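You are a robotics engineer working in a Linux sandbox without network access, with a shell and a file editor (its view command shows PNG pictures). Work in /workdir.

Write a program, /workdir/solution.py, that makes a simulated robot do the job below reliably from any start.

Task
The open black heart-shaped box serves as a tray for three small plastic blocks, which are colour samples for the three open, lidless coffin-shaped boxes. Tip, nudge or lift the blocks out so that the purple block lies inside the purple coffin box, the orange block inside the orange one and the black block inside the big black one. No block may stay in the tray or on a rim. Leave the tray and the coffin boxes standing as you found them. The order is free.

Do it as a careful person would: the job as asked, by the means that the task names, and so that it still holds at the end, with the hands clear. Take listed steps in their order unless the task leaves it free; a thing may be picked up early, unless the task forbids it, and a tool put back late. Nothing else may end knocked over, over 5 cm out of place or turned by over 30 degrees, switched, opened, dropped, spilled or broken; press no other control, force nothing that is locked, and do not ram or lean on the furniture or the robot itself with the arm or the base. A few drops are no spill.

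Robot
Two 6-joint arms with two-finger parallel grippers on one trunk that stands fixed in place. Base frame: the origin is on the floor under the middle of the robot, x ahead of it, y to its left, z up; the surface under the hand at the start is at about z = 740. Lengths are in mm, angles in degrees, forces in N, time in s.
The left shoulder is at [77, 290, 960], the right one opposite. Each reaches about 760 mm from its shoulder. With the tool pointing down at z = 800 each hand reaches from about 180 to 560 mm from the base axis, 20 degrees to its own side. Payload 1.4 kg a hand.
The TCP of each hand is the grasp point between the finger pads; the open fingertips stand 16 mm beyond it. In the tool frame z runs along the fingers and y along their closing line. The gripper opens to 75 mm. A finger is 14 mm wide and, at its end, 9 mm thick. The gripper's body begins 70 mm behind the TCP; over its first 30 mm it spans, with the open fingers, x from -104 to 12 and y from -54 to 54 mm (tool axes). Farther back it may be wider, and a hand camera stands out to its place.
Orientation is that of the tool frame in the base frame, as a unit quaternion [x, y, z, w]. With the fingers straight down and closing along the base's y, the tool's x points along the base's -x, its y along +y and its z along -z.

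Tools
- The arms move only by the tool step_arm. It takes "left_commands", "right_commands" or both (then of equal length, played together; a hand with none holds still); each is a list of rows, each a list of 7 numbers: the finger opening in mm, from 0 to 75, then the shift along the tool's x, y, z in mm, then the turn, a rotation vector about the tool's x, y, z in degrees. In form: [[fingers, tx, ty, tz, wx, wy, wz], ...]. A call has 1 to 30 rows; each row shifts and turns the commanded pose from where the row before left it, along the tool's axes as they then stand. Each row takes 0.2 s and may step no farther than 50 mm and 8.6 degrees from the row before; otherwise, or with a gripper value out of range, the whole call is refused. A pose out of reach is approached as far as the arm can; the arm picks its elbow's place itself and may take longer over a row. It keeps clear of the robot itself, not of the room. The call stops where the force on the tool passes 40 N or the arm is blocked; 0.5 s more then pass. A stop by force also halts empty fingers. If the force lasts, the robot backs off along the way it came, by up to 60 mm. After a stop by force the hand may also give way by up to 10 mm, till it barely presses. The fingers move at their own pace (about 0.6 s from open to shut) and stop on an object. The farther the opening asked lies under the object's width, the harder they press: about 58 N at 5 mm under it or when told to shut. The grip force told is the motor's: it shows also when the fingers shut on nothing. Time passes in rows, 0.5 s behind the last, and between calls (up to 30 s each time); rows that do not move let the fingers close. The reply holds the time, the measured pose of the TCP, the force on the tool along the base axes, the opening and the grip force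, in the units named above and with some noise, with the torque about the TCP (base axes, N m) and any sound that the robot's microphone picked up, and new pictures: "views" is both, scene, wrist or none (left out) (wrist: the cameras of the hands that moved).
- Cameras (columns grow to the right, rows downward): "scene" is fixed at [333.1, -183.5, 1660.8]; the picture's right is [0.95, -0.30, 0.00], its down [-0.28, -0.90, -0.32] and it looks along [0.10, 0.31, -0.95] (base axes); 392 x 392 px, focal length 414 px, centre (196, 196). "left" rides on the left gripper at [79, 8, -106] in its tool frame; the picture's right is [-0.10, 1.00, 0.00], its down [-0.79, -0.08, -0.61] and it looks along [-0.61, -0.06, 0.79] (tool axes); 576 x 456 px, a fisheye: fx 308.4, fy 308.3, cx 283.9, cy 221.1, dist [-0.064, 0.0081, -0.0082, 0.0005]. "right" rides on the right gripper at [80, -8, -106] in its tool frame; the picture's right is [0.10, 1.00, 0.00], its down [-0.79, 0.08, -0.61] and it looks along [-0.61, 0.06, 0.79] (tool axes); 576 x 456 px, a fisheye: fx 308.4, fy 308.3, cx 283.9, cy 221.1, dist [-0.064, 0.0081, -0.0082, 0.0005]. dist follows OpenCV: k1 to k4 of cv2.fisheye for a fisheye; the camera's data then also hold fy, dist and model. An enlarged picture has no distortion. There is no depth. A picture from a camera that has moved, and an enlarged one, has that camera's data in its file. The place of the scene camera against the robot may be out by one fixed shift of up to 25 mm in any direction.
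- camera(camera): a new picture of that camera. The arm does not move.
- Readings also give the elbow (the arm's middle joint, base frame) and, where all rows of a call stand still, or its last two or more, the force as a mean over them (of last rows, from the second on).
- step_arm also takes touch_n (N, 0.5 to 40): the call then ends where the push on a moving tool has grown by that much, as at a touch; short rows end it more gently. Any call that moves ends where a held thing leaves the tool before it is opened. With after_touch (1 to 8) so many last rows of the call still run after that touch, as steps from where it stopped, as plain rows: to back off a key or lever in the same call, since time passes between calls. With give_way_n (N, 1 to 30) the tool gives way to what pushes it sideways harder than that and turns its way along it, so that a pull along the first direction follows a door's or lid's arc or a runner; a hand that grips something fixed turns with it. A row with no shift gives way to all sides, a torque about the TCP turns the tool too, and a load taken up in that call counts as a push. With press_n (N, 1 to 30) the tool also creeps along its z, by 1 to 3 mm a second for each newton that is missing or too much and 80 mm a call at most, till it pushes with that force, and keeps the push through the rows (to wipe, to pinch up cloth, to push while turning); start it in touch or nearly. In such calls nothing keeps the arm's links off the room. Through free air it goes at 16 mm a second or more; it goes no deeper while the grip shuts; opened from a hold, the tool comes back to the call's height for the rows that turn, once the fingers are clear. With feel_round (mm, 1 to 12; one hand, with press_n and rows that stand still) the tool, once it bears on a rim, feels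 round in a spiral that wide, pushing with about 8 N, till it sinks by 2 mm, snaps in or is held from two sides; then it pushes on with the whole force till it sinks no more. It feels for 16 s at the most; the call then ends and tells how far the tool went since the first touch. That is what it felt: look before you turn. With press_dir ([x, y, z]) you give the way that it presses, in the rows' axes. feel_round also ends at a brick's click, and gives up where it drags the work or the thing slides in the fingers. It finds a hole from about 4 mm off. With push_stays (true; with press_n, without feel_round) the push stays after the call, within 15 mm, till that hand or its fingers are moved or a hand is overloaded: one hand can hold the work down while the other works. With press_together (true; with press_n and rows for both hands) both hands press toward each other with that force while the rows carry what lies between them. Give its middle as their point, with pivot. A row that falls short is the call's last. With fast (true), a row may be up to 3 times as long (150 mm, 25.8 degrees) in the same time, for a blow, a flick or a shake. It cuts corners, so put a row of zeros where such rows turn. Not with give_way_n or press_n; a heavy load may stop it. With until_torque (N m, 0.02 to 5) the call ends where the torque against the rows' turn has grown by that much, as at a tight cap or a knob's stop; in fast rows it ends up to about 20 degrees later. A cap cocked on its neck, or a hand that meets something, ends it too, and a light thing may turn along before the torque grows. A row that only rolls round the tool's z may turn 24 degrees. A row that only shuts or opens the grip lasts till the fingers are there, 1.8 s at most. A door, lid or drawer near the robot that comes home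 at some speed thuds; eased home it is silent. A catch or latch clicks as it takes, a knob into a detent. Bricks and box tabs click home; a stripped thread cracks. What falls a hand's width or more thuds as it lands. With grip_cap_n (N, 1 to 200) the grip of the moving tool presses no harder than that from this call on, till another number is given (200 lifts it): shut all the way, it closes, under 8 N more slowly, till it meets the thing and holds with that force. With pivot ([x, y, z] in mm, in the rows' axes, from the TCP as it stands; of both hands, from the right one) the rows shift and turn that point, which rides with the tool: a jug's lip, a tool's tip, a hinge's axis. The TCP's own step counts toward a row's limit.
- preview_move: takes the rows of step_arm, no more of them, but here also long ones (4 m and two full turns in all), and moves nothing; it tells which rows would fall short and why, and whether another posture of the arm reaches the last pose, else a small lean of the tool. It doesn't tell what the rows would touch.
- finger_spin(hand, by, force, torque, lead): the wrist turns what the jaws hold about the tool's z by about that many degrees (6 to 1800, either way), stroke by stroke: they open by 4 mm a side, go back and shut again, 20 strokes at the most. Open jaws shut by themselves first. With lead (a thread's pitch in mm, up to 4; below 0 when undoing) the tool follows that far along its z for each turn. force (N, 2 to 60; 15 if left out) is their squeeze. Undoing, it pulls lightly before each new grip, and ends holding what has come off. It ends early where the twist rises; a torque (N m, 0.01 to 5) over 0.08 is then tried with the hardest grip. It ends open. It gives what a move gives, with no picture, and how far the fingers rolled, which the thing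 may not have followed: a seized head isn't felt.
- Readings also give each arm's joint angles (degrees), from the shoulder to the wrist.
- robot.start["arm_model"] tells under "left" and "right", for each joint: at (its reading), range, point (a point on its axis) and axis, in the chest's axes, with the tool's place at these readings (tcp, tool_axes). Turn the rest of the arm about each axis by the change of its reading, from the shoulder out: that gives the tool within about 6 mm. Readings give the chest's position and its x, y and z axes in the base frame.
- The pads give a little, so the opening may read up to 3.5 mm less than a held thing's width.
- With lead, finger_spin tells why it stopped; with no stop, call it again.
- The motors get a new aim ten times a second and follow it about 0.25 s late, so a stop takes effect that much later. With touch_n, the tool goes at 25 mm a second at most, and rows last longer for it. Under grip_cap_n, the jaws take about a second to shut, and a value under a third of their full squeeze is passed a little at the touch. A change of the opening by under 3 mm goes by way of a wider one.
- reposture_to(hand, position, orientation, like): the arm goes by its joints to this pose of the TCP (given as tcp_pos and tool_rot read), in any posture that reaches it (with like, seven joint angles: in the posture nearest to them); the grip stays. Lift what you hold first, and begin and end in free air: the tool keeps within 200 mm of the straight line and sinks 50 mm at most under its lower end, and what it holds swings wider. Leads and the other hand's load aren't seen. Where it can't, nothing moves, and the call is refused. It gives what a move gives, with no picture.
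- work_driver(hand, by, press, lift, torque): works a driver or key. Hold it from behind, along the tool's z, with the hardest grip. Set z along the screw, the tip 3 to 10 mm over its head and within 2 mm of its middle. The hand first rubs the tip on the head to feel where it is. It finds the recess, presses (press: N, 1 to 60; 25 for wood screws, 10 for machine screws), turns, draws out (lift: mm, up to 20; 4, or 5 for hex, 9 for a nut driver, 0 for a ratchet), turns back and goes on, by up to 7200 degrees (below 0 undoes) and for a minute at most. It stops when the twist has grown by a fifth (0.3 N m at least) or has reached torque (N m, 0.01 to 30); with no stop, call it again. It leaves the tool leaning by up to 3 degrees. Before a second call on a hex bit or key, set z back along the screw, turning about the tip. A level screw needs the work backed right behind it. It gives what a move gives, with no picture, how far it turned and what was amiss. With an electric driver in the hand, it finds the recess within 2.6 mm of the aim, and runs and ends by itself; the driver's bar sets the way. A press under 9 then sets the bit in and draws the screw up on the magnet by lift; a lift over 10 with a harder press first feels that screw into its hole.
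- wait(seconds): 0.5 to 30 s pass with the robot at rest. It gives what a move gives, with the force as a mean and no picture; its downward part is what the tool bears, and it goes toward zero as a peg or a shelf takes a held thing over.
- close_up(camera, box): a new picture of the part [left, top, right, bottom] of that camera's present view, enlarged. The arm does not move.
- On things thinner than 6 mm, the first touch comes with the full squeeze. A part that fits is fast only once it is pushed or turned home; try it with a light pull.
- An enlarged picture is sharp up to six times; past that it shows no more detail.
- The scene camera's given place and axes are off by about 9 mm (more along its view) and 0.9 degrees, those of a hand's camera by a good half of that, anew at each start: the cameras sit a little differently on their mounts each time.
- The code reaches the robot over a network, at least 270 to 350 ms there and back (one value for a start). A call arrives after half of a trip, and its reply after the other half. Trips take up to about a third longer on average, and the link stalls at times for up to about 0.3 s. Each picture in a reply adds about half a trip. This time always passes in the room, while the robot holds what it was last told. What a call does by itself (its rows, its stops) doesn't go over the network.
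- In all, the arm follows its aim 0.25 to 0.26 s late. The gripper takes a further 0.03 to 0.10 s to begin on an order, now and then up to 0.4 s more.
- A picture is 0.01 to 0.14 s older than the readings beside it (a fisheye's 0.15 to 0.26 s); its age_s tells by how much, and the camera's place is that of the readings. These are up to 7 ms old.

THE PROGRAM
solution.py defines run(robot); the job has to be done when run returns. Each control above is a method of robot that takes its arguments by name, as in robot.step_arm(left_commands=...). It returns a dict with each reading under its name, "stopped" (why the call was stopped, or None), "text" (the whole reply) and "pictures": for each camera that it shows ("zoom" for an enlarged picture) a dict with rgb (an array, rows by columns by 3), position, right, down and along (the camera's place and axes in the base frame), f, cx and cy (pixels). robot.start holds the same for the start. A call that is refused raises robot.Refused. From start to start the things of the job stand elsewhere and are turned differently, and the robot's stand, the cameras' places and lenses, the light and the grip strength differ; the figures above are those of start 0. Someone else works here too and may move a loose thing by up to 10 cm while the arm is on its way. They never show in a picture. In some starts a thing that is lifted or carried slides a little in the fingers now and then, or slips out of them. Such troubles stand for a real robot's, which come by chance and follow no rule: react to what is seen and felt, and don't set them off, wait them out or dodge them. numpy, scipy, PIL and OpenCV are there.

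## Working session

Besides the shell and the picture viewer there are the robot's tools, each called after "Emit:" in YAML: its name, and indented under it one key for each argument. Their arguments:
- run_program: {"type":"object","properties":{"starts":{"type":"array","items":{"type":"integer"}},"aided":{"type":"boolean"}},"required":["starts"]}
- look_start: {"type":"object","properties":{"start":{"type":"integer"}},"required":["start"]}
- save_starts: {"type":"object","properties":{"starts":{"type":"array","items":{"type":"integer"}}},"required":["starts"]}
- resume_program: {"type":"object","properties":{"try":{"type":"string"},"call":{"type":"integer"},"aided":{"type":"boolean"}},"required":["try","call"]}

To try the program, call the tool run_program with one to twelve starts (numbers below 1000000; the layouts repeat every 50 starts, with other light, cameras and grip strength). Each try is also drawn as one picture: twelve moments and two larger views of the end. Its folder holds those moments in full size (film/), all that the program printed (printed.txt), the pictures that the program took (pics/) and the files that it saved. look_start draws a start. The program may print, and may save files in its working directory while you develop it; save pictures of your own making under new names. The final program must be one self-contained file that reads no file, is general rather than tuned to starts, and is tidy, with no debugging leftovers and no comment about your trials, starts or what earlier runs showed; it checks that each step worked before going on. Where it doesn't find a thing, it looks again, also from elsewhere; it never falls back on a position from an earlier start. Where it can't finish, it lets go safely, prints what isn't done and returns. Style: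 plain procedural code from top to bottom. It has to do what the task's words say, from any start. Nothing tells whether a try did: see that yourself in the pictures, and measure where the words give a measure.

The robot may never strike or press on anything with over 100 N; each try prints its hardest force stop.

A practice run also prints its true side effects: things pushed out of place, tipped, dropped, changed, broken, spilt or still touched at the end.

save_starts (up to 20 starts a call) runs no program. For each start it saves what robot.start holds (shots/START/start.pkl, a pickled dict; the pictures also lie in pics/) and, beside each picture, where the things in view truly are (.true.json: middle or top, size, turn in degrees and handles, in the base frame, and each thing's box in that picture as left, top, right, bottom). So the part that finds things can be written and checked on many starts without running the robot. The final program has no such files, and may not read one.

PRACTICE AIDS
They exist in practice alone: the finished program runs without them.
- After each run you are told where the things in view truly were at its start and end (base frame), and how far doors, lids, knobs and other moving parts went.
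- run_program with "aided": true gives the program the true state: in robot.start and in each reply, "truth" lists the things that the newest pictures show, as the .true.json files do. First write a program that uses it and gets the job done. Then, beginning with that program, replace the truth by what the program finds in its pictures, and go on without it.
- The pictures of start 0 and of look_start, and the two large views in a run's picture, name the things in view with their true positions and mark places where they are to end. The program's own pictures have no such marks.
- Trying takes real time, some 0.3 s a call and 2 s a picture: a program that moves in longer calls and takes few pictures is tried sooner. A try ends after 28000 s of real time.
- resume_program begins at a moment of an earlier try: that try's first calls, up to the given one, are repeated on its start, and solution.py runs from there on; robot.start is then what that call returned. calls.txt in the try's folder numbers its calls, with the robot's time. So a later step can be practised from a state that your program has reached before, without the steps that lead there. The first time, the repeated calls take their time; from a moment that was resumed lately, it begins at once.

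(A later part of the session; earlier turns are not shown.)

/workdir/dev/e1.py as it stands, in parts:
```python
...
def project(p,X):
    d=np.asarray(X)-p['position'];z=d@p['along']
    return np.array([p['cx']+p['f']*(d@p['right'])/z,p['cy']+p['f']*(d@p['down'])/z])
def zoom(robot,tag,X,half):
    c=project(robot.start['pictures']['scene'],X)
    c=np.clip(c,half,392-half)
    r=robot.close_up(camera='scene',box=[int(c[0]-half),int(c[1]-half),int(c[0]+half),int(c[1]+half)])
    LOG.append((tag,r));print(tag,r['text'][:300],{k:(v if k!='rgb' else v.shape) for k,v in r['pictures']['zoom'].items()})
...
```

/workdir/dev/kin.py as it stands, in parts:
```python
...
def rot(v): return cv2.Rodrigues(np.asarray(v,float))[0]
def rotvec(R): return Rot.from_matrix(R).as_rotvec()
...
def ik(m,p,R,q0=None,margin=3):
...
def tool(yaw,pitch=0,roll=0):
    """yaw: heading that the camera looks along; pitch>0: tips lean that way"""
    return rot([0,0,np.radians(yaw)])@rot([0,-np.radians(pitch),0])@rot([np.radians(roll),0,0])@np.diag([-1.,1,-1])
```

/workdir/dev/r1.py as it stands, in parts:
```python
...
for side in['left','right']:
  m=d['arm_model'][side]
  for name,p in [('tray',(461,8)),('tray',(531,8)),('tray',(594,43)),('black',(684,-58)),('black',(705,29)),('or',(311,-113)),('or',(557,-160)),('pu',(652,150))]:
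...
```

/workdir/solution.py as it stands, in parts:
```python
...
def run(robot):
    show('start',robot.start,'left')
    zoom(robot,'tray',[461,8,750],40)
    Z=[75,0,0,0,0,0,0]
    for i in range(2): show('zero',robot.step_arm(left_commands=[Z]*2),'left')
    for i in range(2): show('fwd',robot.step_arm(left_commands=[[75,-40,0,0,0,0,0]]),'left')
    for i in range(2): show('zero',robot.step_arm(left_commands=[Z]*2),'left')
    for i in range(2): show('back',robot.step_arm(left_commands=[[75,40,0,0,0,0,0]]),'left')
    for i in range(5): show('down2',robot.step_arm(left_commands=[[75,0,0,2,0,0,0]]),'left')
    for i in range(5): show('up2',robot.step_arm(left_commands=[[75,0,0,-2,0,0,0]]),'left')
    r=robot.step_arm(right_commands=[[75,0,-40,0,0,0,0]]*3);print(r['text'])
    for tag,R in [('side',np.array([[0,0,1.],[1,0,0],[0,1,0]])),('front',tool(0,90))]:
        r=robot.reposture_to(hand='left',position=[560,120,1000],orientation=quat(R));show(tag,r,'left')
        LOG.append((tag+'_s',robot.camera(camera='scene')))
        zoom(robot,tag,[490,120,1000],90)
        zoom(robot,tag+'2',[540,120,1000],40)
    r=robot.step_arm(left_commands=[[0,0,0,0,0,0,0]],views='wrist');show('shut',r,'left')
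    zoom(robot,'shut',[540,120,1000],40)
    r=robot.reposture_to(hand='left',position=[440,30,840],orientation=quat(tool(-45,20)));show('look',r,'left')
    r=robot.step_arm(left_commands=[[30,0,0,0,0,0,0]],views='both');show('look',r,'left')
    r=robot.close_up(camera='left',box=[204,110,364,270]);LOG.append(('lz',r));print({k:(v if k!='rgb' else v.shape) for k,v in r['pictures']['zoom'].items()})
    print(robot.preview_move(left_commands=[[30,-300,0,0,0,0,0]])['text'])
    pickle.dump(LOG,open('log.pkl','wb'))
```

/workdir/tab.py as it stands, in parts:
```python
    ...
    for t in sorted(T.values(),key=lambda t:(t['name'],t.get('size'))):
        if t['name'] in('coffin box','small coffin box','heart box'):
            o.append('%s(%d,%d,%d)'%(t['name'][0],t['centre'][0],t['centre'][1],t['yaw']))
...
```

View /workdir/m.png

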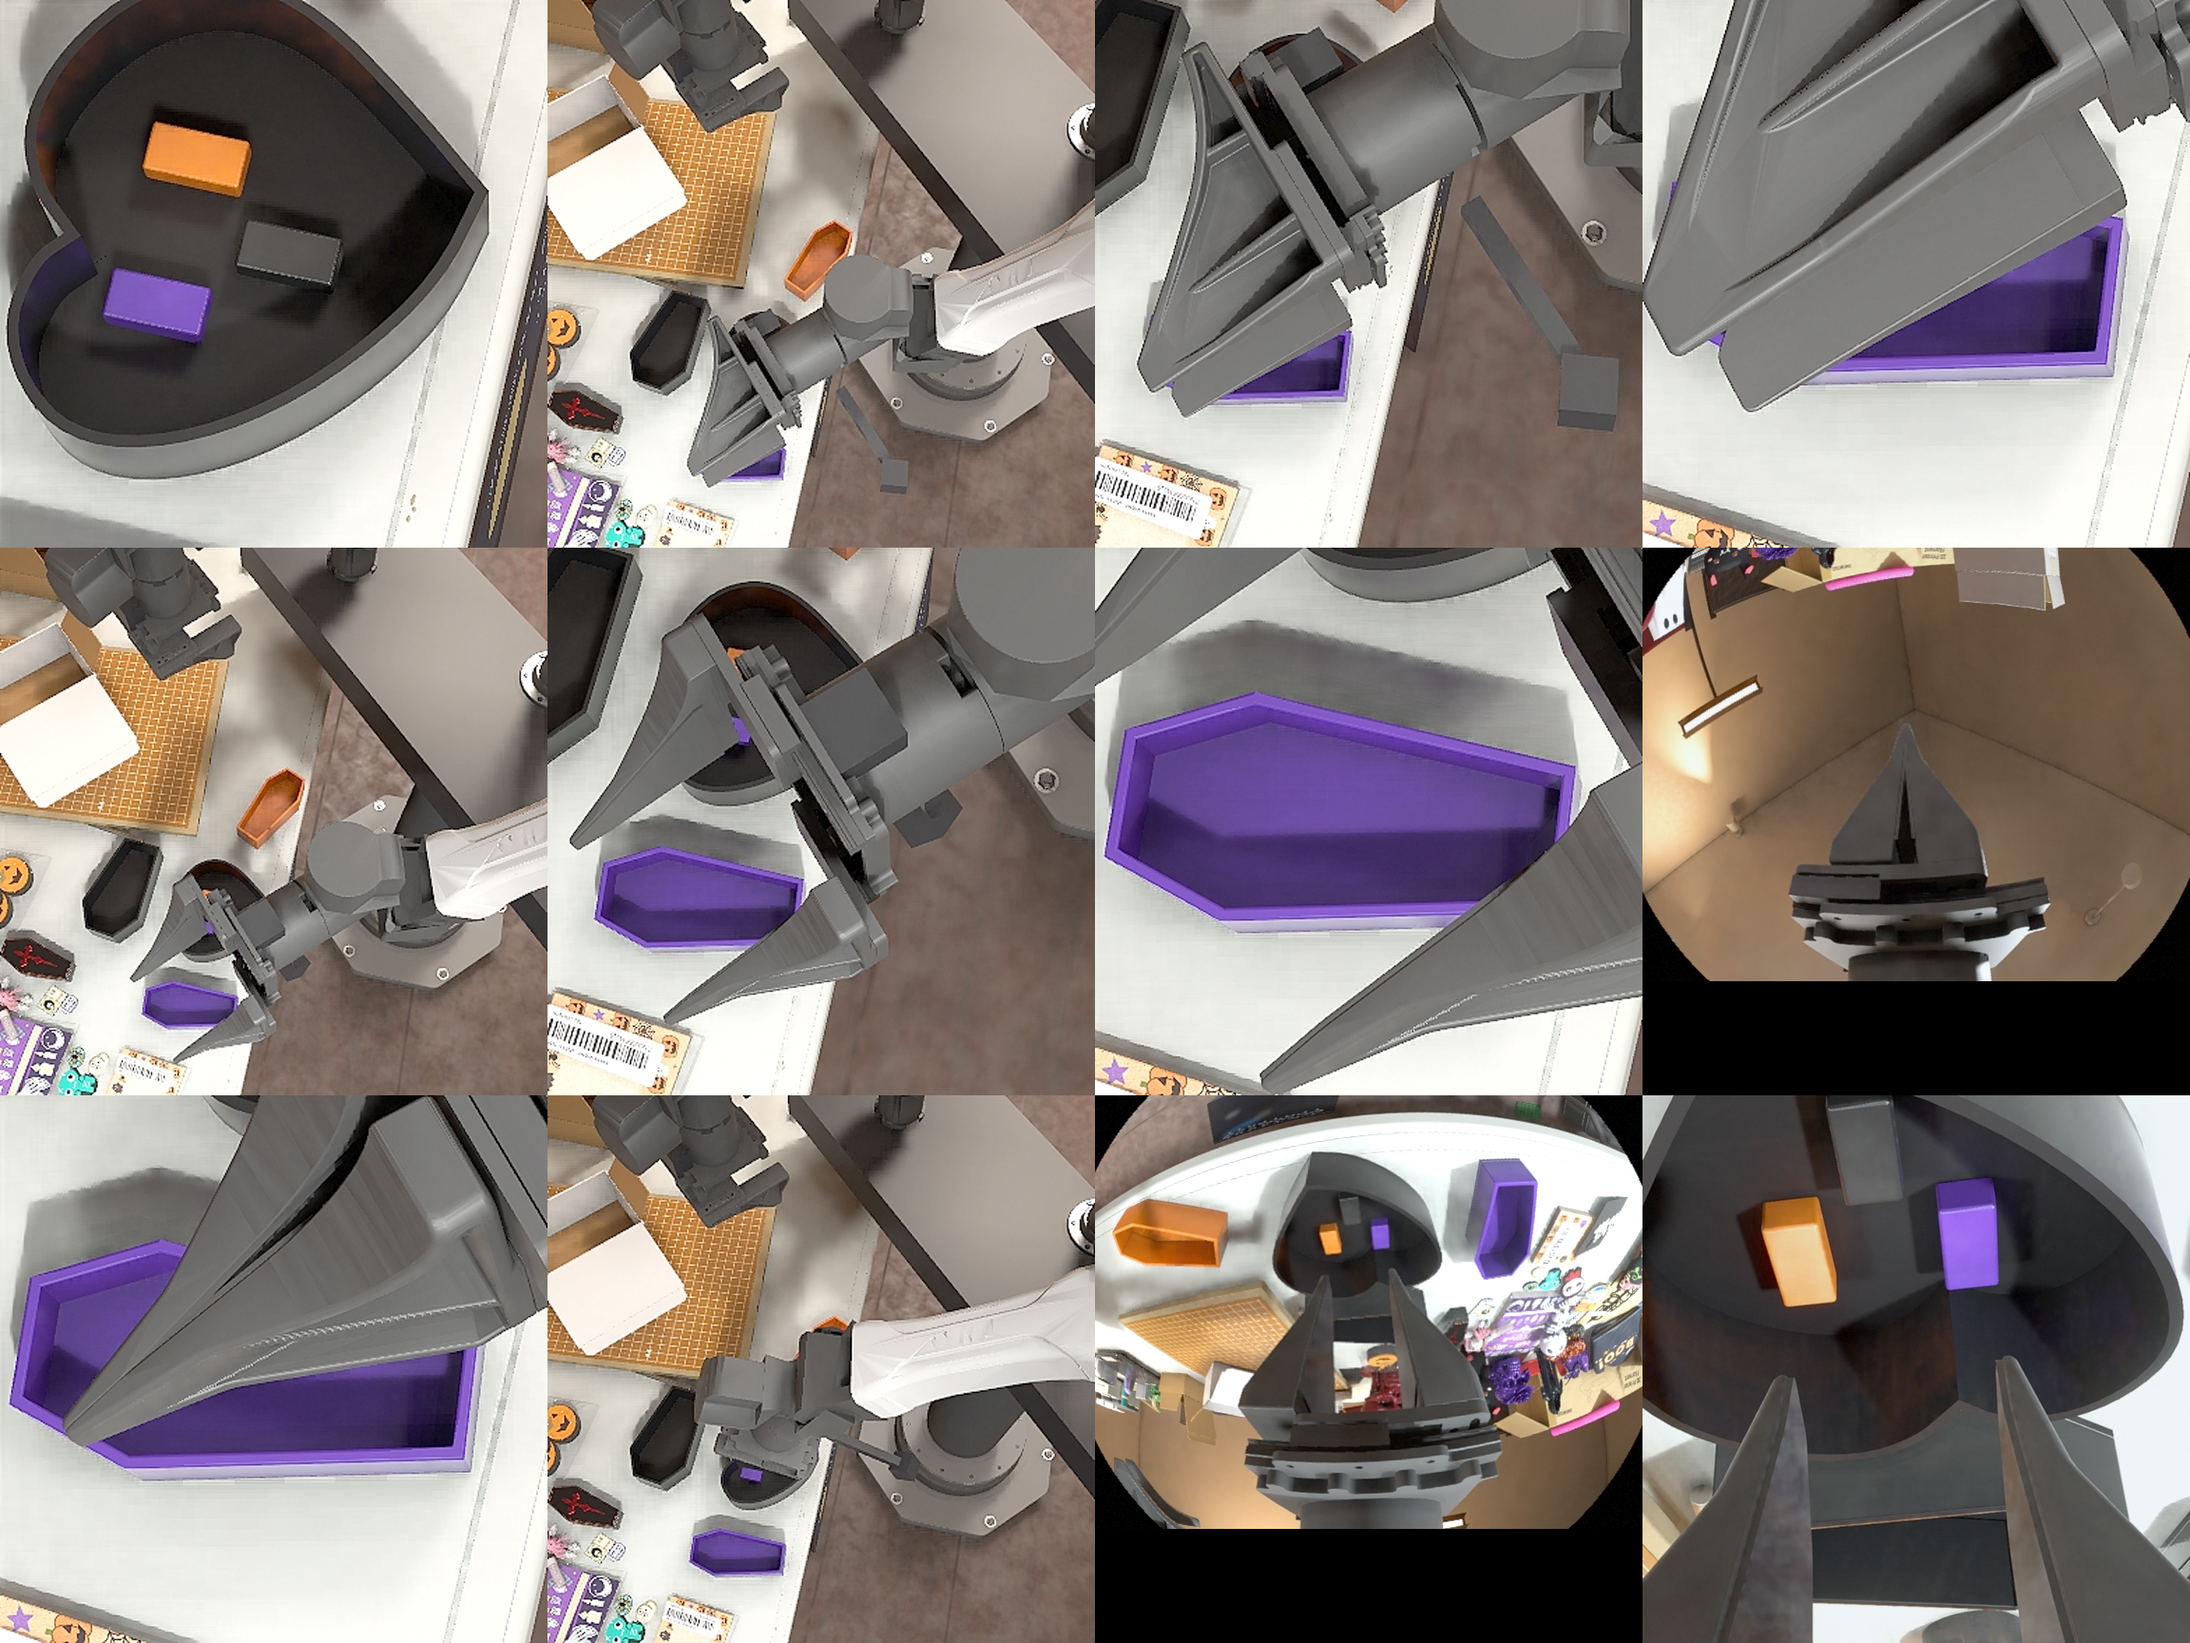

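```bash
cd /workdir/dev; cat > r2.py <<'E'
from kin import *
L=dict()
for t,r in pickle.load(open('../runs/004_start1/log.pkl','rb')): L.setdefault(t,[]).append(r)
def proj(p,X):
    d=X-p['position'];z=d@p['along']
    return np.stack([p['cx']+p['f']*(d@p['right'])/z,p['cy']+p['f']*(d@p['down'])/z],-1)
out=[]
for tag,ax,off in[('side',0,np.array([0,42,0.])),('front',1,np.array([0,0,0.]))]:
    r=L[tag][0];p=L[tag][1]['pictures']['zoom']
    R=Rot.from_quat(r['left_tool_rot']).as_matrix();P=np.array(r['left_tcp_pos'])
    s=3
    a,z=np.meshgrid(np.arange(-140,140,1/s),np.arange(-200,50,1/s))
    T=np.zeros(a.shape+(3,))+off;T[...,ax]=a;T[...,2]=z
    uv=proj(p,T@R.T+P).astype(np.float32)
    im=cv2.remap(p['rgb'],uv[...,0]-.5,uv[...,1]-.5,cv2.INTER_CUBIC)
    im=(255*(im/255.)**.7).astype(np.uint8)
    for v in range(-140,140,20):
        cv2.line(im,((v+140)*s,0),((v+140)*s,2000),(0,255,0) if v else (255,0,0),1);cv2.putText(im,str(v),((v+140)*s,12),0,.4,(255,255,0))
    for v in range(-200,50,20):
        cv2.line(im,(0,(v+200)*s),(2000,(v+200)*s),(0,255,0) if v else (255,0,0),1);cv2.putText(im,str(v),(0,(v+200)*s),0,.4,(255,255,0))
    out.append(im)
cv2.imwrite('../m.png',np.hstack(out)[...,::-1])
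E
python3 r2.py
```

```text
(no output)
```

View /workdir/m.png

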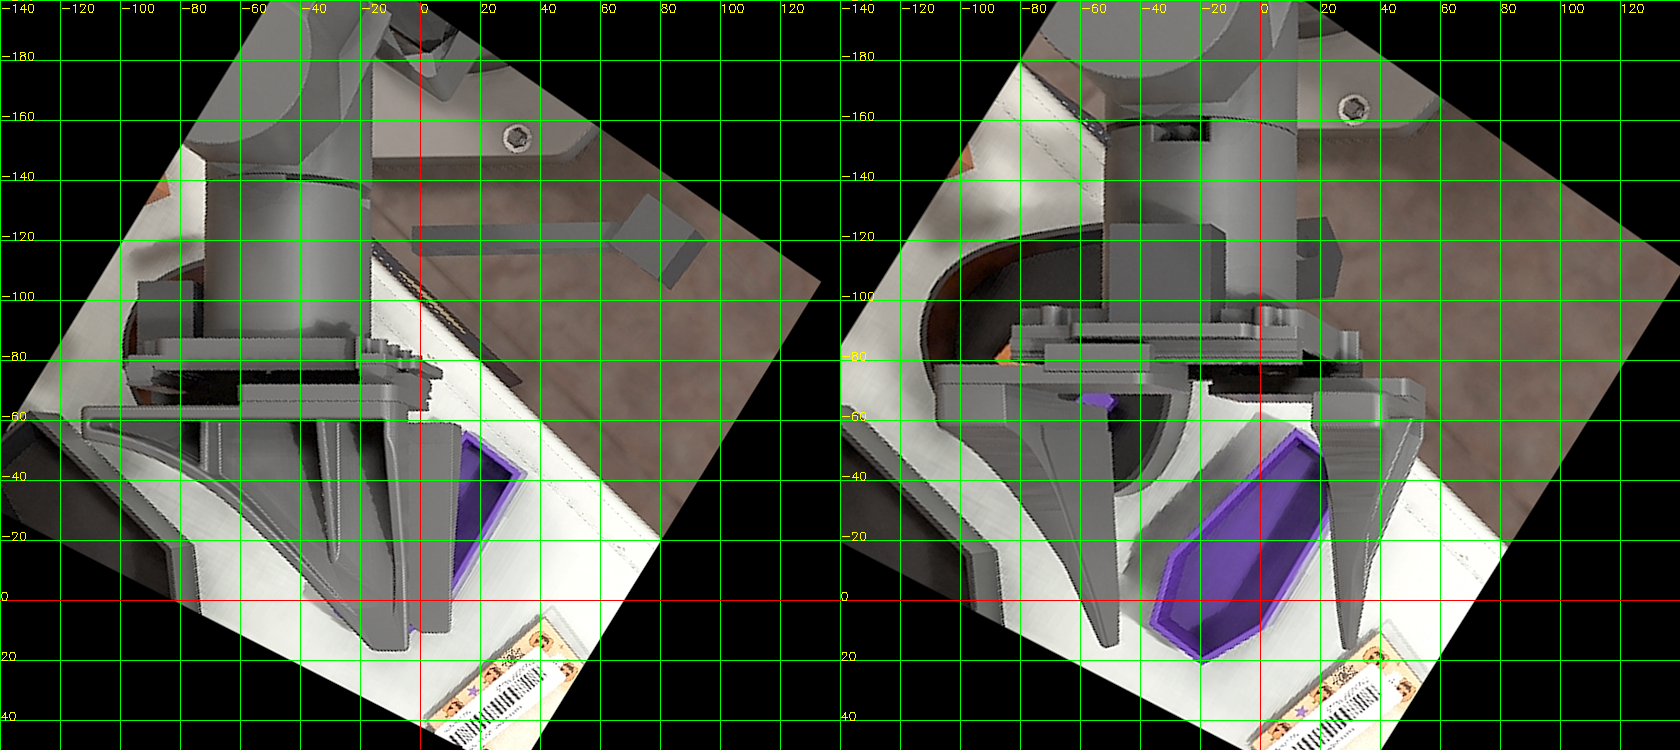

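```bash
cd /workdir/dev; cat > e2.py <<'E'
def quat(R): return Rot.from_matrix(R).as_quat().tolist()
LOG=[]
S={}
def pose(side): return np.array(S['r'][side+'_tcp_pos']),Rot.from_quat(S['r'][side+'_tool_rot']).as_matrix()
def project(p,X):
    d=np.asarray(X)-p['position'];x,y,z=d@p['right'],d@p['down'],d@p['along']
    if 'dist' in p:
        r=np.hypot(x,y);t=np.arctan2(r,z);k=p['dist'];s=t*(1+k[0]*t**2+k[1]*t**4+k[2]*t**6+k[3]*t**8)/r
    else: s=1/z
    return np.array([p['cx']+p['f']*x*s,p['cy']+p['f']*y*s])
def zoom(robot,cam,pic,tag,X,half):
    c=project(pic,X);h,w=pic['rgb'].shape[:2]
    c=np.clip(c,half,[w-half,h-half])
    r=robot.close_up(camera=cam,box=[int(c[0]-half),int(c[1]-half),int(c[0]+half),int(c[1]+half)])
    LOG.append((tag,r,S['r']))
def move(robot,side,p,R,w,views=None):
    P,Q=pose(side);v=rotvec(Q.T@R)
    n=int(max(np.linalg.norm(p-P)/30,np.degrees(np.linalg.norm(v))/6))+1
    rows=[[w,*((Q@rot(v*i/n)).T@(p-P)/n),*np.degrees(v/n)] for i in range(n)]+[[w,0,0,0,0,0,0]]
    S['r']=robot.step_arm(**{side+'_commands':[[float(x) for x in r] for r in rows]},**({'views':views} if views else {}))
    P,Q=pose(side);print('move',np.round(p),np.round(P-p,1),np.round(np.degrees(rotvec(Q@R.T)),1),S['r'][side+'_force'],S['r']['stopped'])
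    return S['r']
def run(robot):
    S['r']=robot.start;m=robot.start['arm_model']['left']
    LOG.append(('start',robot.start,robot.start))
    for side,sg in[('left',1),('right',-1)]:
        S['r']=robot.reposture_to(hand=side,position=[320,sg*330,1010],orientation=quat(tool(sg*5,15)))
    r=robot.camera(camera='scene');LOG.append(('scene',r,S['r']));sc=r['pictures']['scene']
    T=r['truth'];T=T['things'] if isinstance(T,dict) else T
    O={}
    for t in T:
        if t['name']=='heart box':O['tray']=t
        if t['name']=='coffin box':O['black']=t
        if t['name']=='small coffin box':O['purple' if t['size'][1]>112 else 'orange']=t
    for k,t in O.items(): zoom(robot,'scene',sc,'scene_'+k,t['centre'],48)
    c=np.array(O['tray']['centre']);yaw=O['tray']['yaw']+90
    u=np.array([np.cos(np.radians(yaw)),np.sin(np.radians(yaw)),0])
    def look(tag,p,R,w,X,half):
        r=move(robot,'left',p,R,w,'wrist');LOG.append((tag,r,r))
        zoom(robot,'left',r['pictures']['left'],tag+'_z',X if X is not None else pose('left')[0],half)
    look('survey',c-u*60+[0,0,160],tool(yaw,15),75,None,110)
    look('hover',c-u*10+[0,0,70],tool(yaw,25),34,c,130)
    look('low',c-u*0+[0,0,45],tool(yaw,25),34,c,130)
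    move(robot,'left',c+[0,0,110],tool(yaw,25),13)
    for k in ['purple','black','orange']:
        if k not in O: continue
        p=np.array(O[k]['centre']);p[2]=850
        hd=np.degrees(np.arctan2(p[1]-300,p[0]-60));p[:2]-=25*np.array([np.cos(np.radians(hd)),np.sin(np.radians(hd))])
        for pitch in range(15,66,5):
            q,e=ik(m,p,tool(hd,pitch),margin=8)
            if e<1:break
        print(k,pitch,q.round())
        look('over_'+k,p,tool(hd,pitch),13,O[k]['centre'],130)
    move(robot,'left',np.array([400,150,950.]),tool(-20,15),75)
    pickle.dump(LOG,open('log.pkl','wb'))
E
cat kin.py e2.py > ../solution.py
```

```text
(no output)
```

Emit:
run_program:
  starts: [0,2,5,8,14,27]
  aided: true

```text
start 0: the program crashed; ended at 5 s after 6 calls; force stops 0; side effects: none; picture: runs/005_start0/film.png
truly, at the start (base frame, mm): broken-off print support middle [488.0, 49.0, 748.0], turned -45.0 degrees; coffin box middle [620.0, -65.0, 759.0], turned 49.0 degrees; broken-off print support middle [523.0, 42.0, 748.0], turned -45.0 degrees; small coffin box middle [588.0, 123.0, 755.0], turned -135.0 degrees; broken-off print support middle [495.0, 14.0, 748.0], turned -45.0 degrees; small coffin box middle [371.0, -61.0, 755.0], turned 31.0 degrees; heart box middle [496.0, 43.0, 761.0], turned -135.0 degrees; tuck of the large white mailer box middle [551.0, -196.0, 806.0], turned to 86.0 degrees (shut 0.0, open 90.0); right dust flap of the large white mailer box middle [467.0, -364.0, 844.0], turned to 125.0 degrees (shut 0.0, open 200.0); lid of the large white mailer box middle [554.0, -256.0, 817.0], turned to 192.4 degrees (shut 0.0, open 205.0); steel rod middle [563.0, -142.0, 744.0], turned -135.0 degrees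; small coffin box lid middle [128.0, -407.0, 745.0], turned -135.0 degrees; sticky note pack middle [676.0, 167.0, 744.0], turned -135.0 degrees
truly, at the end (base frame, mm): broken-off print support middle [488.0, 49.0, 748.0], turned -45.0 degrees; coffin box middle [620.0, -65.0, 759.0], turned 49.0 degrees; broken-off print support middle [523.0, 42.0, 748.0], turned -45.0 degrees; small coffin box middle [588.0, 123.0, 755.0], turned -135.0 degrees; broken-off print support middle [495.0, 14.0, 748.0], turned -45.0 degrees; small coffin box middle [371.0, -61.0, 755.0], turned 31.0 degrees; right dust flap of the large white mailer box middle [467.0, -364.0, 844.0], turned to 125.0 degrees (shut 0.0, open 200.0); right dust flap of the brown mailer box middle [412.0, -547.0, 810.0], turned to 96.0 degrees (shut 0.0, open 200.0); lid of the large white mailer box middle [554.0, -256.0, 817.0], turned to 192.4 degrees (shut 0.0, open 205.0); tuck of the brown mailer box middle [503.0, -551.0, 884.0], turned to 78.0 degrees (shut 0.0, open 90.0); power key of the postal scale middle [261.0, -537.0, 759.0], slid to -0.0 (shut 0.0, open 2.0); large white mailer box middle [559.0, -361.0, 794.0], turned -177.0 degrees; tuck of the large white mailer box middle [551.0, -196.0, 806.0], turned to 86.0 degrees (shut 0.0, open 90.0); small coffin box lid middle [128.0, -407.0, 745.0], turned -135.0 degrees; lid of the brown mailer box middle [496.0, -558.0, 834.0], turned to 104.0 degrees (shut 0.0, open 205.0); gridded measuring board middle [551.0, -317.0, 752.0], turned -130.0 degrees
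truly, parts that move: tuck of the large white mailer box turns from 0 (shut) to 90 (open) degrees: 86 at the start, 86 to 86 on the way, 86 at the end; right dust flap of the large white mailer box turns from 0 (shut) to 200 (open) degrees: 125 at the start, 125 to 125 on the way, 125 at the end; lid of the large white mailer box turns from 0 (shut) to 205 (open) degrees: 192.4 at the start, 192.4 to 192.4 on the way, 192.4 at the end; right dust flap of the brown mailer box turns from 0 (shut) to 200 (open) degrees: 96 at the start, 96 to 96 on the way, 96 at the end; tuck of the brown mailer box turns from 0 (shut) to 90 (open) degrees: 78 at the start, 78 to 78 on the way, 78 at the end; power key of the postal scale slides from 0 (shut) to 2 (open) mm: -0 at the start, -0 to -0 on the way, -0 at the end; lid of the brown mailer box turns from 0 (shut) to 205 (open) degrees: 104 at the start, 104 to 104 on the way, 104 at the end
Traceback (most recent call last):
  File "solution.py", line 64, in run
    c=np.array(O['tray']['centre']);yaw=O['tray']['yaw']+90
               ~^^^^^^^^
KeyError: 'tray'

start 2: the program crashed; ended at 5 s after 6 calls; force stops 0; side effects: none; picture: runs/005_start2/film.png
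truly, at the start (base frame, mm): broken-off print support middle [453.0, 14.0, 748.0], turned -45.0 degrees; coffin box middle [554.0, -89.0, 759.0], turned -45.0 degrees; broken-off print support middle [488.0, 7.0, 748.0], turned -45.0 degrees; small coffin box middle [563.0, 69.0, 755.0], turned 41.0 degrees; broken-off print support middle [460.0, -21.0, 748.0], turned -45.0 degrees; small coffin box middle [348.0, -79.0, 755.0], turned 51.0 degrees; tuck of the large white mailer box middle [515.0, -232.0, 806.0], turned to 86.0 degrees (shut 0.0, open 90.0); heart box middle [461.0, 8.0, 761.0], turned -135.0 degrees; lid of the large white mailer box middle [518.0, -291.0, 817.0], turned to 192.4 degrees (shut 0.0, open 205.0); steel rod middle [528.0, -178.0, 744.0], turned -135.0 degrees; right dust flap of the large white mailer box middle [432.0, -399.0, 844.0], turned to 125.0 degrees (shut 0.0, open 200.0); gridded measuring board middle [516.0, -352.0, 752.0], turned -130.0 degrees; large white mailer box middle [523.0, -397.0, 794.0], turned -177.0 degrees; pill case lid middle [684.0, -67.0, 759.0], turned to -0.0 degrees (shut 0.0, open 115.0); hinged pill case middle [682.0, -67.0, 748.0], turned -135.0 degrees; skull jar badge middle [675.0, 0.0, 742.0], turned -135.0 degrees
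truly, at the end (base frame, mm): broken-off print support middle [453.0, 14.0, 748.0], turned -45.0 degrees; coffin box middle [554.0, -89.0, 759.0], turned -45.0 degrees; broken-off print support middle [488.0, 7.0, 748.0], turned -45.0 degrees; small coffin box middle [563.0, 69.0, 755.0], turned 41.0 degrees; broken-off print support middle [460.0, -21.0, 748.0], turned -45.0 degrees; small coffin box middle [348.0, -79.0, 755.0], turned 51.0 degrees; right dust flap of the large white mailer box middle [432.0, -399.0, 844.0], turned to 125.0 degrees (shut 0.0, open 200.0); lid of the large white mailer box middle [518.0, -291.0, 817.0], turned to 192.4 degrees (shut 0.0, open 205.0); tuck of the large white mailer box middle [515.0, -232.0, 806.0], turned to 86.0 degrees (shut 0.0, open 90.0); large white mailer box middle [523.0, -397.0, 794.0], turned -177.0 degrees; tuck of the brown mailer box middle [468.0, -586.0, 884.0], turned to 78.0 degrees (shut 0.0, open 90.0); right dust flap of the brown mailer box middle [376.0, -583.0, 810.0], turned to 96.0 degrees (shut 0.0, open 200.0); gridded measuring board middle [516.0, -352.0, 752.0], turned -130.0 degrees; left dust flap of the large white mailer box middle [605.0, -391.0, 848.0], turned to 96.0 degrees (shut 0.0, open 200.0); lid of the brown mailer box middle [461.0, -593.0, 834.0], turned to 104.0 degrees (shut 0.0, open 205.0); power key of the postal scale middle [226.0, -572.0, 759.0], slid to -0.0 (shut 0.0, open 2.0)
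truly, parts that move: tuck of the large white mailer box turns from 0 (shut) to 90 (open) degrees: 86 at the start, 86 to 86 on the way, 86 at the end; lid of the large white mailer box turns from 0 (shut) to 205 (open) degrees: 192.4 at the start, 192.4 to 192.4 on the way, 192.4 at the end; right dust flap of the large white mailer box turns from 0 (shut) to 200 (open) degrees: 125 at the start, 125 to 125 on the way, 125 at the end; pill case lid turns from 0 (shut) to 115 (open) degrees: -0 at the start, -0 to -0 on the way, -0 at the end; tuck of the brown mailer box turns from 0 (shut) to 90 (open) degrees: 78 at the start, 78 to 78 on the way, 78 at the end; right dust flap of the brown mailer box turns from 0 (shut) to 200 (open) degrees: 96 at the start, 96 to 96 on the way, 96 at the end; lid of the brown mailer box turns from 0 (shut) to 205 (open) degrees: 104 at the start, 104 to 104 on the way, 104 at the end; power key of the postal scale slides from 0 (shut) to 2 (open) mm: -0 at the start, -0 to -0 on the way, -0 at the end
Traceback (most recent call last):
  File "solution.py", line 64, in run
    c=np.array(O['tray']['centre']);yaw=O['tray']['yaw']+90
               ~^^^^^^^^
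KeyError: 'tray'

start 5: the program crashed; ended at 5 s after 6 calls; force stops 0; side effects: none; picture: runs/005_start5/film.png
truly, at the start (base frame, mm): broken-off print support middle [488.0, 50.0, 748.0], turned -45.0 degrees; coffin box middle [589.0, -53.0, 759.0], turned -45.0 degrees; broken-off print support middle [523.0, 43.0, 748.0], turned -45.0 degrees; small coffin box middle [619.0, 97.0, 755.0], turned -135.0 degrees; broken-off print support middle [495.0, 14.0, 748.0], turned -45.0 degrees; small coffin box middle [371.0, -59.0, 755.0], turned -86.0 degrees; tuck of the large white mailer box middle [551.0, -196.0, 806.0], turned to 86.0 degrees (shut 0.0, open 90.0); heart box middle [496.0, 43.0, 761.0], turned -135.0 degrees; lid of the large white mailer box middle [554.0, -256.0, 817.0], turned to 192.4 degrees (shut 0.0, open 205.0); right dust flap of the large white mailer box middle [467.0, -363.0, 844.0], turned to 125.0 degrees (shut 0.0, open 200.0); steel rod middle [563.0, -142.0, 744.0], turned -135.0 degrees; gridded measuring board middle [551.0, -317.0, 752.0], turned -130.0 degrees; large white mailer box middle [559.0, -361.0, 794.0], turned -177.0 degrees; left dust flap of the large white mailer box middle [640.0, -355.0, 848.0], turned to 96.0 degrees (shut 0.0, open 200.0); small coffin box lid middle [128.0, -407.0, 745.0], turned -135.0 degrees; sticky note pack middle [676.0, 167.0, 744.0], turned -135.0 degrees
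truly, at the end (base frame, mm): broken-off print support middle [488.0, 50.0, 748.0], turned -45.0 degrees; coffin box middle [589.0, -53.0, 759.0], turned -45.0 degrees; broken-off print support middle [523.0, 43.0, 748.0], turned -45.0 degrees; small coffin box middle [619.0, 97.0, 755.0], turned -135.0 degrees; broken-off print support middle [495.0, 14.0, 748.0], turned -45.0 degrees; small coffin box middle [371.0, -59.0, 755.0], turned -86.0 degrees; right dust flap of the large white mailer box middle [467.0, -363.0, 844.0], turned to 125.0 degrees (shut 0.0, open 200.0); right dust flap of the brown mailer box middle [412.0, -547.0, 810.0], turned to 96.0 degrees (shut 0.0, open 200.0); lid of the large white mailer box middle [554.0, -256.0, 817.0], turned to 192.4 degrees (shut 0.0, open 205.0); tuck of the brown mailer box middle [503.0, -551.0, 884.0], turned to 78.0 degrees (shut 0.0, open 90.0); power key of the postal scale middle [261.0, -537.0, 759.0], slid to -0.0 (shut 0.0, open 2.0); large white mailer box middle [559.0, -361.0, 794.0], turned -177.0 degrees; tuck of the large white mailer box middle [551.0, -196.0, 806.0], turned to 86.0 degrees (shut 0.0, open 90.0); small coffin box lid middle [128.0, -407.0, 745.0], turned -135.0 degrees; lid of the brown mailer box middle [496.0, -558.0, 834.0], turned to 104.0 degrees (shut 0.0, open 205.0); gridded measuring board middle [551.0, -317.0, 752.0], turned -130.0 degrees
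truly, parts that move: tuck of the large white mailer box turns from 0 (shut) to 90 (open) degrees: 86 at the start, 86 to 86 on the way, 86 at the end; lid of the large white mailer box turns from 0 (shut) to 205 (open) degrees: 192.4 at the start, 192.4 to 192.4 on the way, 192.4 at the end; right dust flap of the large white mailer box turns from 0 (shut) to 200 (open) degrees: 125 at the start, 125 to 125 on the way, 125 at the end; left dust flap of the large white mailer box turns from 0 (shut) to 200 (open) degrees: 96 at the start, 96 to 96 on the way, 96 at the end; right dust flap of the brown mailer box turns from 0 (shut) to 200 (open) degrees: 96 at the start, 96 to 96 on the way, 96 at the end; tuck of the brown mailer box turns from 0 (shut) to 90 (open) degrees: 78 at the start, 78 to 78 on the way, 78 at the end; power key of the postal scale slides from 0 (shut) to 2 (open) mm: -0 at the start, -0 to -0 on the way, -0 at the end; lid of the brown mailer box turns from 0 (shut) to 205 (open) degrees: 104 at the start, 104 to 104 on the way, 104 at the end
Traceback (most recent call last):
  File "solution.py", line 64, in run
    c=np.array(O['tray']['centre']);yaw=O['tray']['yaw']+90
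               ~^^^^^^^^
KeyError: 'tray'

start 8: the program crashed; ended at 5 s after 6 calls; force stops 0; side effects: none; picture: runs/005_start8/film.png
truly, at the start (base frame, mm): broken-off print support middle [559.0, 50.0, 748.0], turned -45.0 degrees; coffin box middle [660.0, -53.0, 759.0], turned -45.0 degrees; broken-off print support middle [594.0, 43.0, 748.0], turned -45.0 degrees; small coffin box middle [674.0, 108.0, 755.0], turned -147.0 degrees; broken-off print support middle [566.0, 14.0, 748.0], turned -45.0 degrees; small coffin box middle [471.0, -39.0, 755.0], turned 41.0 degrees; heart box middle [567.0, 43.0, 761.0], turned -135.0 degrees; right dust flap of the large white mailer box middle [538.0, -363.0, 844.0], turned to 125.0 degrees (shut 0.0, open 200.0); small coffin box lid middle [199.0, -407.0, 745.0], turned -135.0 degrees; tuck of the large white mailer box middle [621.0, -196.0, 806.0], turned to 86.0 degrees (shut 0.0, open 90.0); lid of the large white mailer box middle [624.0, -256.0, 817.0], turned to 192.4 degrees (shut 0.0, open 205.0); steel rod middle [634.0, -142.0, 744.0], turned -135.0 degrees; large white mailer box middle [629.0, -361.0, 794.0], turned -177.0 degrees
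truly, at the end (base frame, mm): broken-off print support middle [559.0, 50.0, 748.0], turned -45.0 degrees; coffin box middle [660.0, -53.0, 759.0], turned -45.0 degrees; broken-off print support middle [594.0, 43.0, 748.0], turned -45.0 degrees; small coffin box middle [674.0, 108.0, 755.0], turned -147.0 degrees; broken-off print support middle [566.0, 14.0, 748.0], turned -45.0 degrees; small coffin box middle [471.0, -39.0, 755.0], turned 41.0 degrees; right dust flap of the large white mailer box middle [538.0, -363.0, 844.0], turned to 125.0 degrees (shut 0.0, open 200.0); small coffin box lid middle [199.0, -407.0, 745.0], turned -135.0 degrees; power key of the postal scale middle [332.0, -537.0, 759.0], slid to -0.0 (shut 0.0, open 2.0); right dust flap of the brown mailer box middle [483.0, -547.0, 810.0], turned to 96.0 degrees (shut 0.0, open 200.0); small coffin box lid middle [126.0, -480.0, 745.0], turned -135.0 degrees; tuck of the brown mailer box middle [574.0, -551.0, 884.0], turned to 78.0 degrees (shut 0.0, open 90.0); lid of the large white mailer box middle [624.0, -256.0, 817.0], turned to 192.4 degrees (shut 0.0, open 205.0); lid of the brown mailer box middle [567.0, -558.0, 834.0], turned to 104.0 degrees (shut 0.0, open 205.0); large white mailer box middle [629.0, -361.0, 794.0], turned -177.0 degrees; postal scale tare button middle [254.0, -614.0, 759.0], slid to -0.0 (shut 0.0, open 2.0)
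truly, parts that move: right dust flap of the large white mailer box turns from 0 (shut) to 200 (open) degrees: 125 at the start, 125 to 125 on the way, 125 at the end; tuck of the large white mailer box turns from 0 (shut) to 90 (open) degrees: 86 at the start, 86 to 86 on the way, 86 at the end; lid of the large white mailer box turns from 0 (shut) to 205 (open) degrees: 192.4 at the start, 192.4 to 192.4 on the way, 192.4 at the end; power key of the postal scale slides from 0 (shut) to 2 (open) mm: -0 at the start, -0 to -0 on the way, -0 at the end; right dust flap of the brown mailer box turns from 0 (shut) to 200 (open) degrees: 96 at the start, 96 to 96 on the way, 96 at the end; tuck of the brown mailer box turns from 0 (shut) to 90 (open) degrees: 78 at the start, 78 to 78 on the way, 78 at the end; lid of the brown mailer box turns from 0 (shut) to 205 (open) degrees: 104 at the start, 104 to 104 on the way, 104 at the end; postal scale tare button slides from 0 (shut) to 2 (open) mm: -0 at the start, -0 to -0 on the way, -0 at the end
Traceback (most recent call last):
  File "solution.py", line 64, in run
    c=np.array(O['tray']['centre']);yaw=O['tray']['yaw']+90
               ~^^^^^^^^
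KeyError: 'tray'

start 14: the program crashed; ended at 5 s after 6 calls; force stops 0; side effects: none; picture: runs/005_start14/film.png
truly, at the start (base frame, mm): broken-off print support middle [488.0, -21.0, 748.0], turned -45.0 degrees; coffin box middle [589.0, -124.0, 759.0], turned -45.0 degrees; broken-off print support middle [523.0, -28.0, 748.0], turned -45.0 degrees; small coffin box middle [615.0, 36.0, 755.0], turned 41.0 degrees; broken-off print support middle [495.0, -57.0, 748.0], turned -45.0 degrees; small coffin box middle [330.0, -161.0, 755.0], turned 81.0 degrees; right dust flap of the large white mailer box middle [467.0, -434.0, 844.0], turned to 125.0 degrees (shut 0.0, open 200.0); tuck of the large white mailer box middle [551.0, -267.0, 806.0], turned to 86.0 degrees (shut 0.0, open 90.0); lid of the large white mailer box middle [554.0, -327.0, 817.0], turned to 192.4 degrees (shut 0.0, open 205.0); heart box middle [496.0, -28.0, 761.0], turned -135.0 degrees; steel rod middle [563.0, -213.0, 744.0], turned -135.0 degrees; large white mailer box middle [559.0, -432.0, 794.0], turned -177.0 degrees; gridded measuring board middle [551.0, -388.0, 752.0], turned -130.0 degrees; left dust flap of the large white mailer box middle [640.0, -426.0, 848.0], turned to 96.0 degrees (shut 0.0, open 200.0); small coffin box lid middle [128.0, -478.0, 745.0], turned -135.0 degrees; sticky note pack middle [676.0, 96.0, 744.0], turned -135.0 degrees
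truly, at the end (base frame, mm): broken-off print support middle [488.0, -21.0, 748.0], turned -45.0 degrees; coffin box middle [589.0, -124.0, 759.0], turned -45.0 degrees; broken-off print support middle [523.0, -28.0, 748.0], turned -45.0 degrees; small coffin box middle [615.0, 36.0, 755.0], turned 41.0 degrees; broken-off print support middle [495.0, -57.0, 748.0], turned -45.0 degrees; small coffin box middle [330.0, -161.0, 755.0], turned 81.0 degrees; right dust flap of the large white mailer box middle [467.0, -434.0, 844.0], turned to 125.0 degrees (shut 0.0, open 200.0); lid of the large white mailer box middle [554.0, -327.0, 817.0], turned to 192.4 degrees (shut 0.0, open 205.0); tuck of the large white mailer box middle [551.0, -267.0, 806.0], turned to 86.0 degrees (shut 0.0, open 90.0); large white mailer box middle [559.0, -432.0, 794.0], turned -177.0 degrees; gridded measuring board middle [551.0, -388.0, 752.0], turned -130.0 degrees; small coffin box lid middle [128.0, -478.0, 745.0], turned -135.0 degrees; right dust flap of the brown mailer box middle [412.0, -618.0, 810.0], turned to 96.0 degrees (shut 0.0, open 200.0); tuck of the brown mailer box middle [503.0, -622.0, 884.0], turned to 78.0 degrees (shut 0.0, open 90.0); left dust flap of the large white mailer box middle [640.0, -426.0, 848.0], turned to 96.0 degrees (shut 0.0, open 200.0); power key of the postal scale middle [261.0, -607.0, 759.0], slid to -0.0 (shut 0.0, open 2.0)
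truly, parts that move: right dust flap of the large white mailer box turns from 0 (shut) to 200 (open) degrees: 125 at the start, 125 to 125 on the way, 125 at the end; tuck of the large white mailer box turns from 0 (shut) to 90 (open) degrees: 86 at the start, 86 to 86 on the way, 86 at the end; lid of the large white mailer box turns from 0 (shut) to 205 (open) degrees: 192.4 at the start, 192.4 to 192.4 on the way, 192.4 at the end; left dust flap of the large white mailer box turns from 0 (shut) to 200 (open) degrees: 96 at the start, 96 to 96 on the way, 96 at the end; right dust flap of the brown mailer box turns from 0 (shut) to 200 (open) degrees: 96 at the start, 96 to 96 on the way, 96 at the end; tuck of the brown mailer box turns from 0 (shut) to 90 (open) degrees: 78 at the start, 78 to 78 on the way, 78 at the end; power key of the postal scale slides from 0 (shut) to 2 (open) mm: -0 at the start, -0 to -0 on the way, -0 at the end
Traceback (most recent call last):
  File "solution.py", line 64, in run
    c=np.array(O['tray']['centre']);yaw=O['tray']['yaw']+90
               ~^^^^^^^^
KeyError: 'tray'

start 27: the program crashed; ended at 5 s after 6 calls; force stops 0; side effects: none; picture: runs/005_start27/film.png
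truly, at the start (base frame, mm): broken-off print support middle [560.0, 30.0, 748.0], turned 0.0 degrees; coffin box middle [705.0, 29.0, 759.0], turned 0.0 degrees; broken-off print support middle [590.0, 50.0, 748.0], turned 0.0 degrees; small coffin box middle [579.0, 153.0, 755.0], turned -90.0 degrees; broken-off print support middle [590.0, 10.0, 748.0], turned 0.0 degrees; small coffin box middle [557.0, -160.0, 755.0], turned 48.0 degrees; heart box middle [570.0, 31.0, 761.0], turned -90.0 degrees; ghost earrings on card middle [585.0, 293.0, 747.0], turned -90.0 degrees; sticky note pack middle [610.0, 246.0, 744.0], turned -90.0 degrees
truly, at the end (base frame, mm): broken-off print support middle [560.0, 30.0, 748.0], turned 0.0 degrees; coffin box middle [705.0, 29.0, 759.0], turned 0.0 degrees; broken-off print support middle [590.0, 50.0, 748.0], turned 0.0 degrees; small coffin box middle [579.0, 153.0, 755.0], turned -90.0 degrees; broken-off print support middle [590.0, 10.0, 748.0], turned 0.0 degrees; small coffin box middle [557.0, -160.0, 755.0], turned 48.0 degrees; ghost earrings on card middle [585.0, 293.0, 747.0], turned -90.0 degrees; sticky note pack middle [610.0, 246.0, 744.0], turned -90.0 degrees; printed zip pouch middle [605.0, 506.0, 756.0]; skull charm middle [671.0, 234.0, 743.0], turned -90.0 degrees
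Traceback (most recent call last):
  File "solution.py", line 64, in run
    c=np.array(O['tray']['centre']);yaw=O['tray']['yaw']+90
               ~^^^^^^^^
KeyError: 'tray'
```

```bash
cd /workdir/runs; python3 -c "
import cv2,glob,numpy as np
ims=[cv2.imread(sorted(glob.glob(f'005_start{s}/pics/*_scene.png'))[-1]) for s in [0,2,5,8,14,27]]
cv2.imwrite('../m.png',np.vstack([np.hstack(ims[:3]),np.hstack(ims[3:])]))"
```

```text
(no output)
```

View /workdir/m.png

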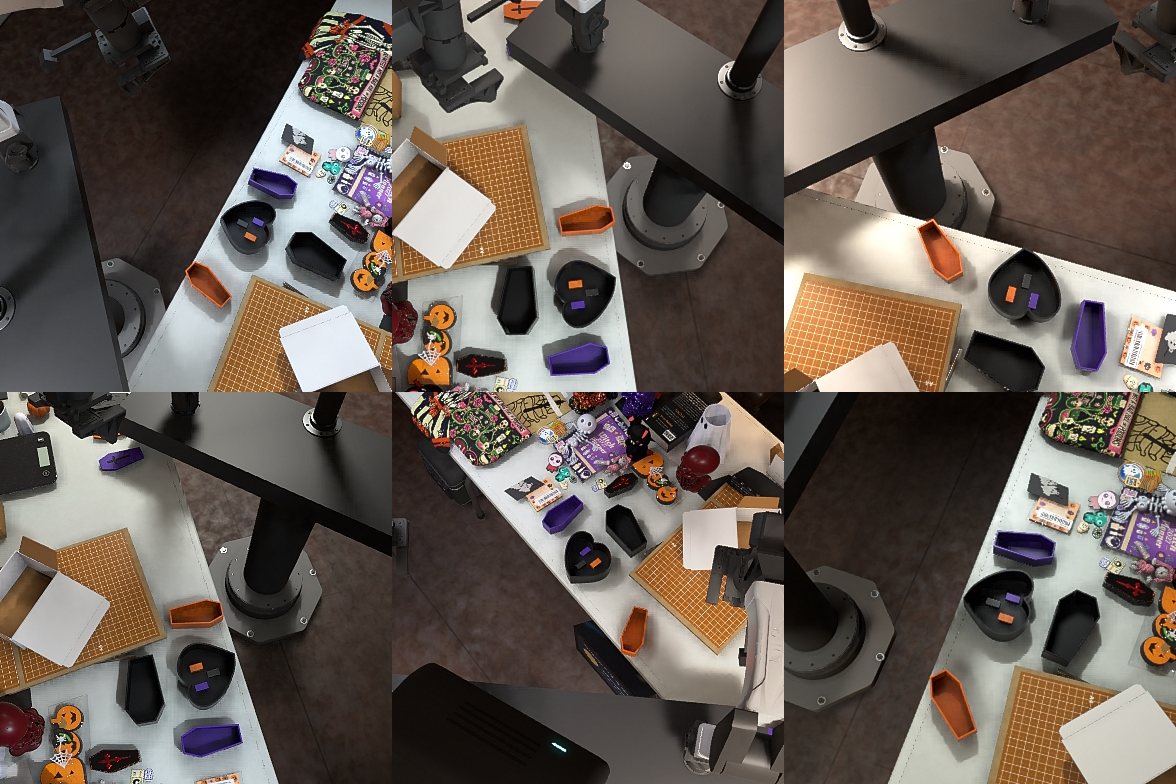

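```bash
cd /workdir/dev; sed -i "s/T=r\['truth'\]/T=robot.start['truth']/" e2.py; cat kin.py e2.py > ../solution.py; rm -rf ../runs/005_*
```

```text
(no output)
```

Emit:
run_program:
  starts: [27]
  aided: true

```text
start 27: the program ran to its end; ended at 30 s after 21 calls; force stops 0; side effects: none; picture: runs/006_start27/film.png
truly, at the start (base frame, mm): broken-off print support middle [560.0, 30.0, 748.0], turned 0.0 degrees; coffin box middle [705.0, 29.0, 759.0], turned 0.0 degrees; broken-off print support middle [590.0, 50.0, 748.0], turned 0.0 degrees; small coffin box middle [579.0, 153.0, 755.0], turned -90.0 degrees; broken-off print support middle [590.0, 10.0, 748.0], turned 0.0 degrees; small coffin box middle [557.0, -160.0, 755.0], turned 48.0 degrees; heart box middle [570.0, 31.0, 761.0], turned -90.0 degrees; ghost earrings on card middle [585.0, 293.0, 747.0], turned -90.0 degrees; sticky note pack middle [610.0, 246.0, 744.0], turned -90.0 degrees
truly, at the end (base frame, mm): broken-off print support middle [560.0, 30.0, 748.0], turned 0.0 degrees; coffin box middle [705.0, 29.0, 759.0], turned 0.0 degrees; broken-off print support middle [590.0, 50.0, 748.0], turned 0.0 degrees; small coffin box middle [579.0, 153.0, 755.0], turned -90.0 degrees; broken-off print support middle [590.0, 10.0, 748.0], turned 0.0 degrees; small coffin box middle [557.0, -160.0, 755.0], turned 48.0 degrees; heart box middle [570.0, 31.0, 761.0], turned -90.0 degrees; ghost earrings on card middle [585.0, 293.0, 747.0], turned -90.0 degrees; sticky note pack middle [610.0, 246.0, 744.0], turned -90.0 degrees; skull charm middle [671.0, 234.0, 743.0], turned -90.0 degrees; zombie charm middle [687.0, 264.0, 741.0], turned -90.0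 degrees; stained glass badge middle [699.0, 234.0, 741.0], turned -90.0 degrees; rag doll charm middle [692.0, 303.0, 747.0], turned -90.0 degrees; skull jar badge middle [727.0, 177.0, 742.0], turned -90.0 degrees; postage stamp badge middle [749.0, 177.0, 741.0], turned -90.0 degrees; skeleton leg middle [742.0, 286.0, 753.0], turned to 9.3 degrees (shut -45.0, open 45.0)
truly, parts that move: pill case lid turns from 0 (shut) to 115 (open) degrees: -0 at the start, -0 to -0 on the way, -0 at the end; tuck of the large white mailer box turns from 0 (shut) to 90 (open) degrees: 86 at the start, 86 to 86 on the way, 86 at the end; skeleton leg turns from -45 (shut) to 45 (open) degrees: 9.3 at the start, 9.3 to 9.3 on the way, 9.3 at the end; lid of the large white mailer box turns from 0 (shut) to 205 (open) degrees: 192.4 at the start, 192.4 to 192.4 on the way, 192.4 at the end; right dust flap of the large white mailer box turns from 0 (shut) to 200 (open) degrees: 125 at the start, 125 to 125 on the way, 125 at the end
move [510.  31. 921.] [-1.6  7.1  4.3] [-1.4 -2.  -0.1] [-4.1, 3.0, -1.3] None
move [560.  31. 831.] [-10.5   2.    3.1] [0.3 1.3 0.3] [7.8, -5.7, 1.0] None
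move [570.  31. 806.] [-0.1  2.5 -0.6] [ 0.4  0.  -0. ] [-7.0, 3.9, 0.3] None
move [570.  31. 871.] [  0.6   1.5 -17.9] [ 0.  -0.8  0. ] [-6.7, 3.9, 0.2] None
purple 15 [16. 57.  0. 48. 59. 90. -0.]
move [555. 160. 850.] [ 2.9  1.  -6. ] [0.7 0.3 0. ] [11.3, -3.4, 1.5] None
black 50 [23. 69.  0. 38. 23. 90. -0.]
move [682.  39. 850.] [-5.7  3.9  3.9] [-0.1  0.7  0.1] [-8.2, 3.9, 0.4] None
orange 45 [43. 66.  0. 41. 28. 90. -0.]
move [ 539. -143.  850.] [-0.1 -4.7  0.9] [-0.7 -0.3 -0.4] [1.2, 0.2, -0.7] None
move [400. 150. 950.] [ 1.3 -2.  -4.1] [ 0.8  0.6 -0. ] [3.0, -2.8, -0.2] None
```

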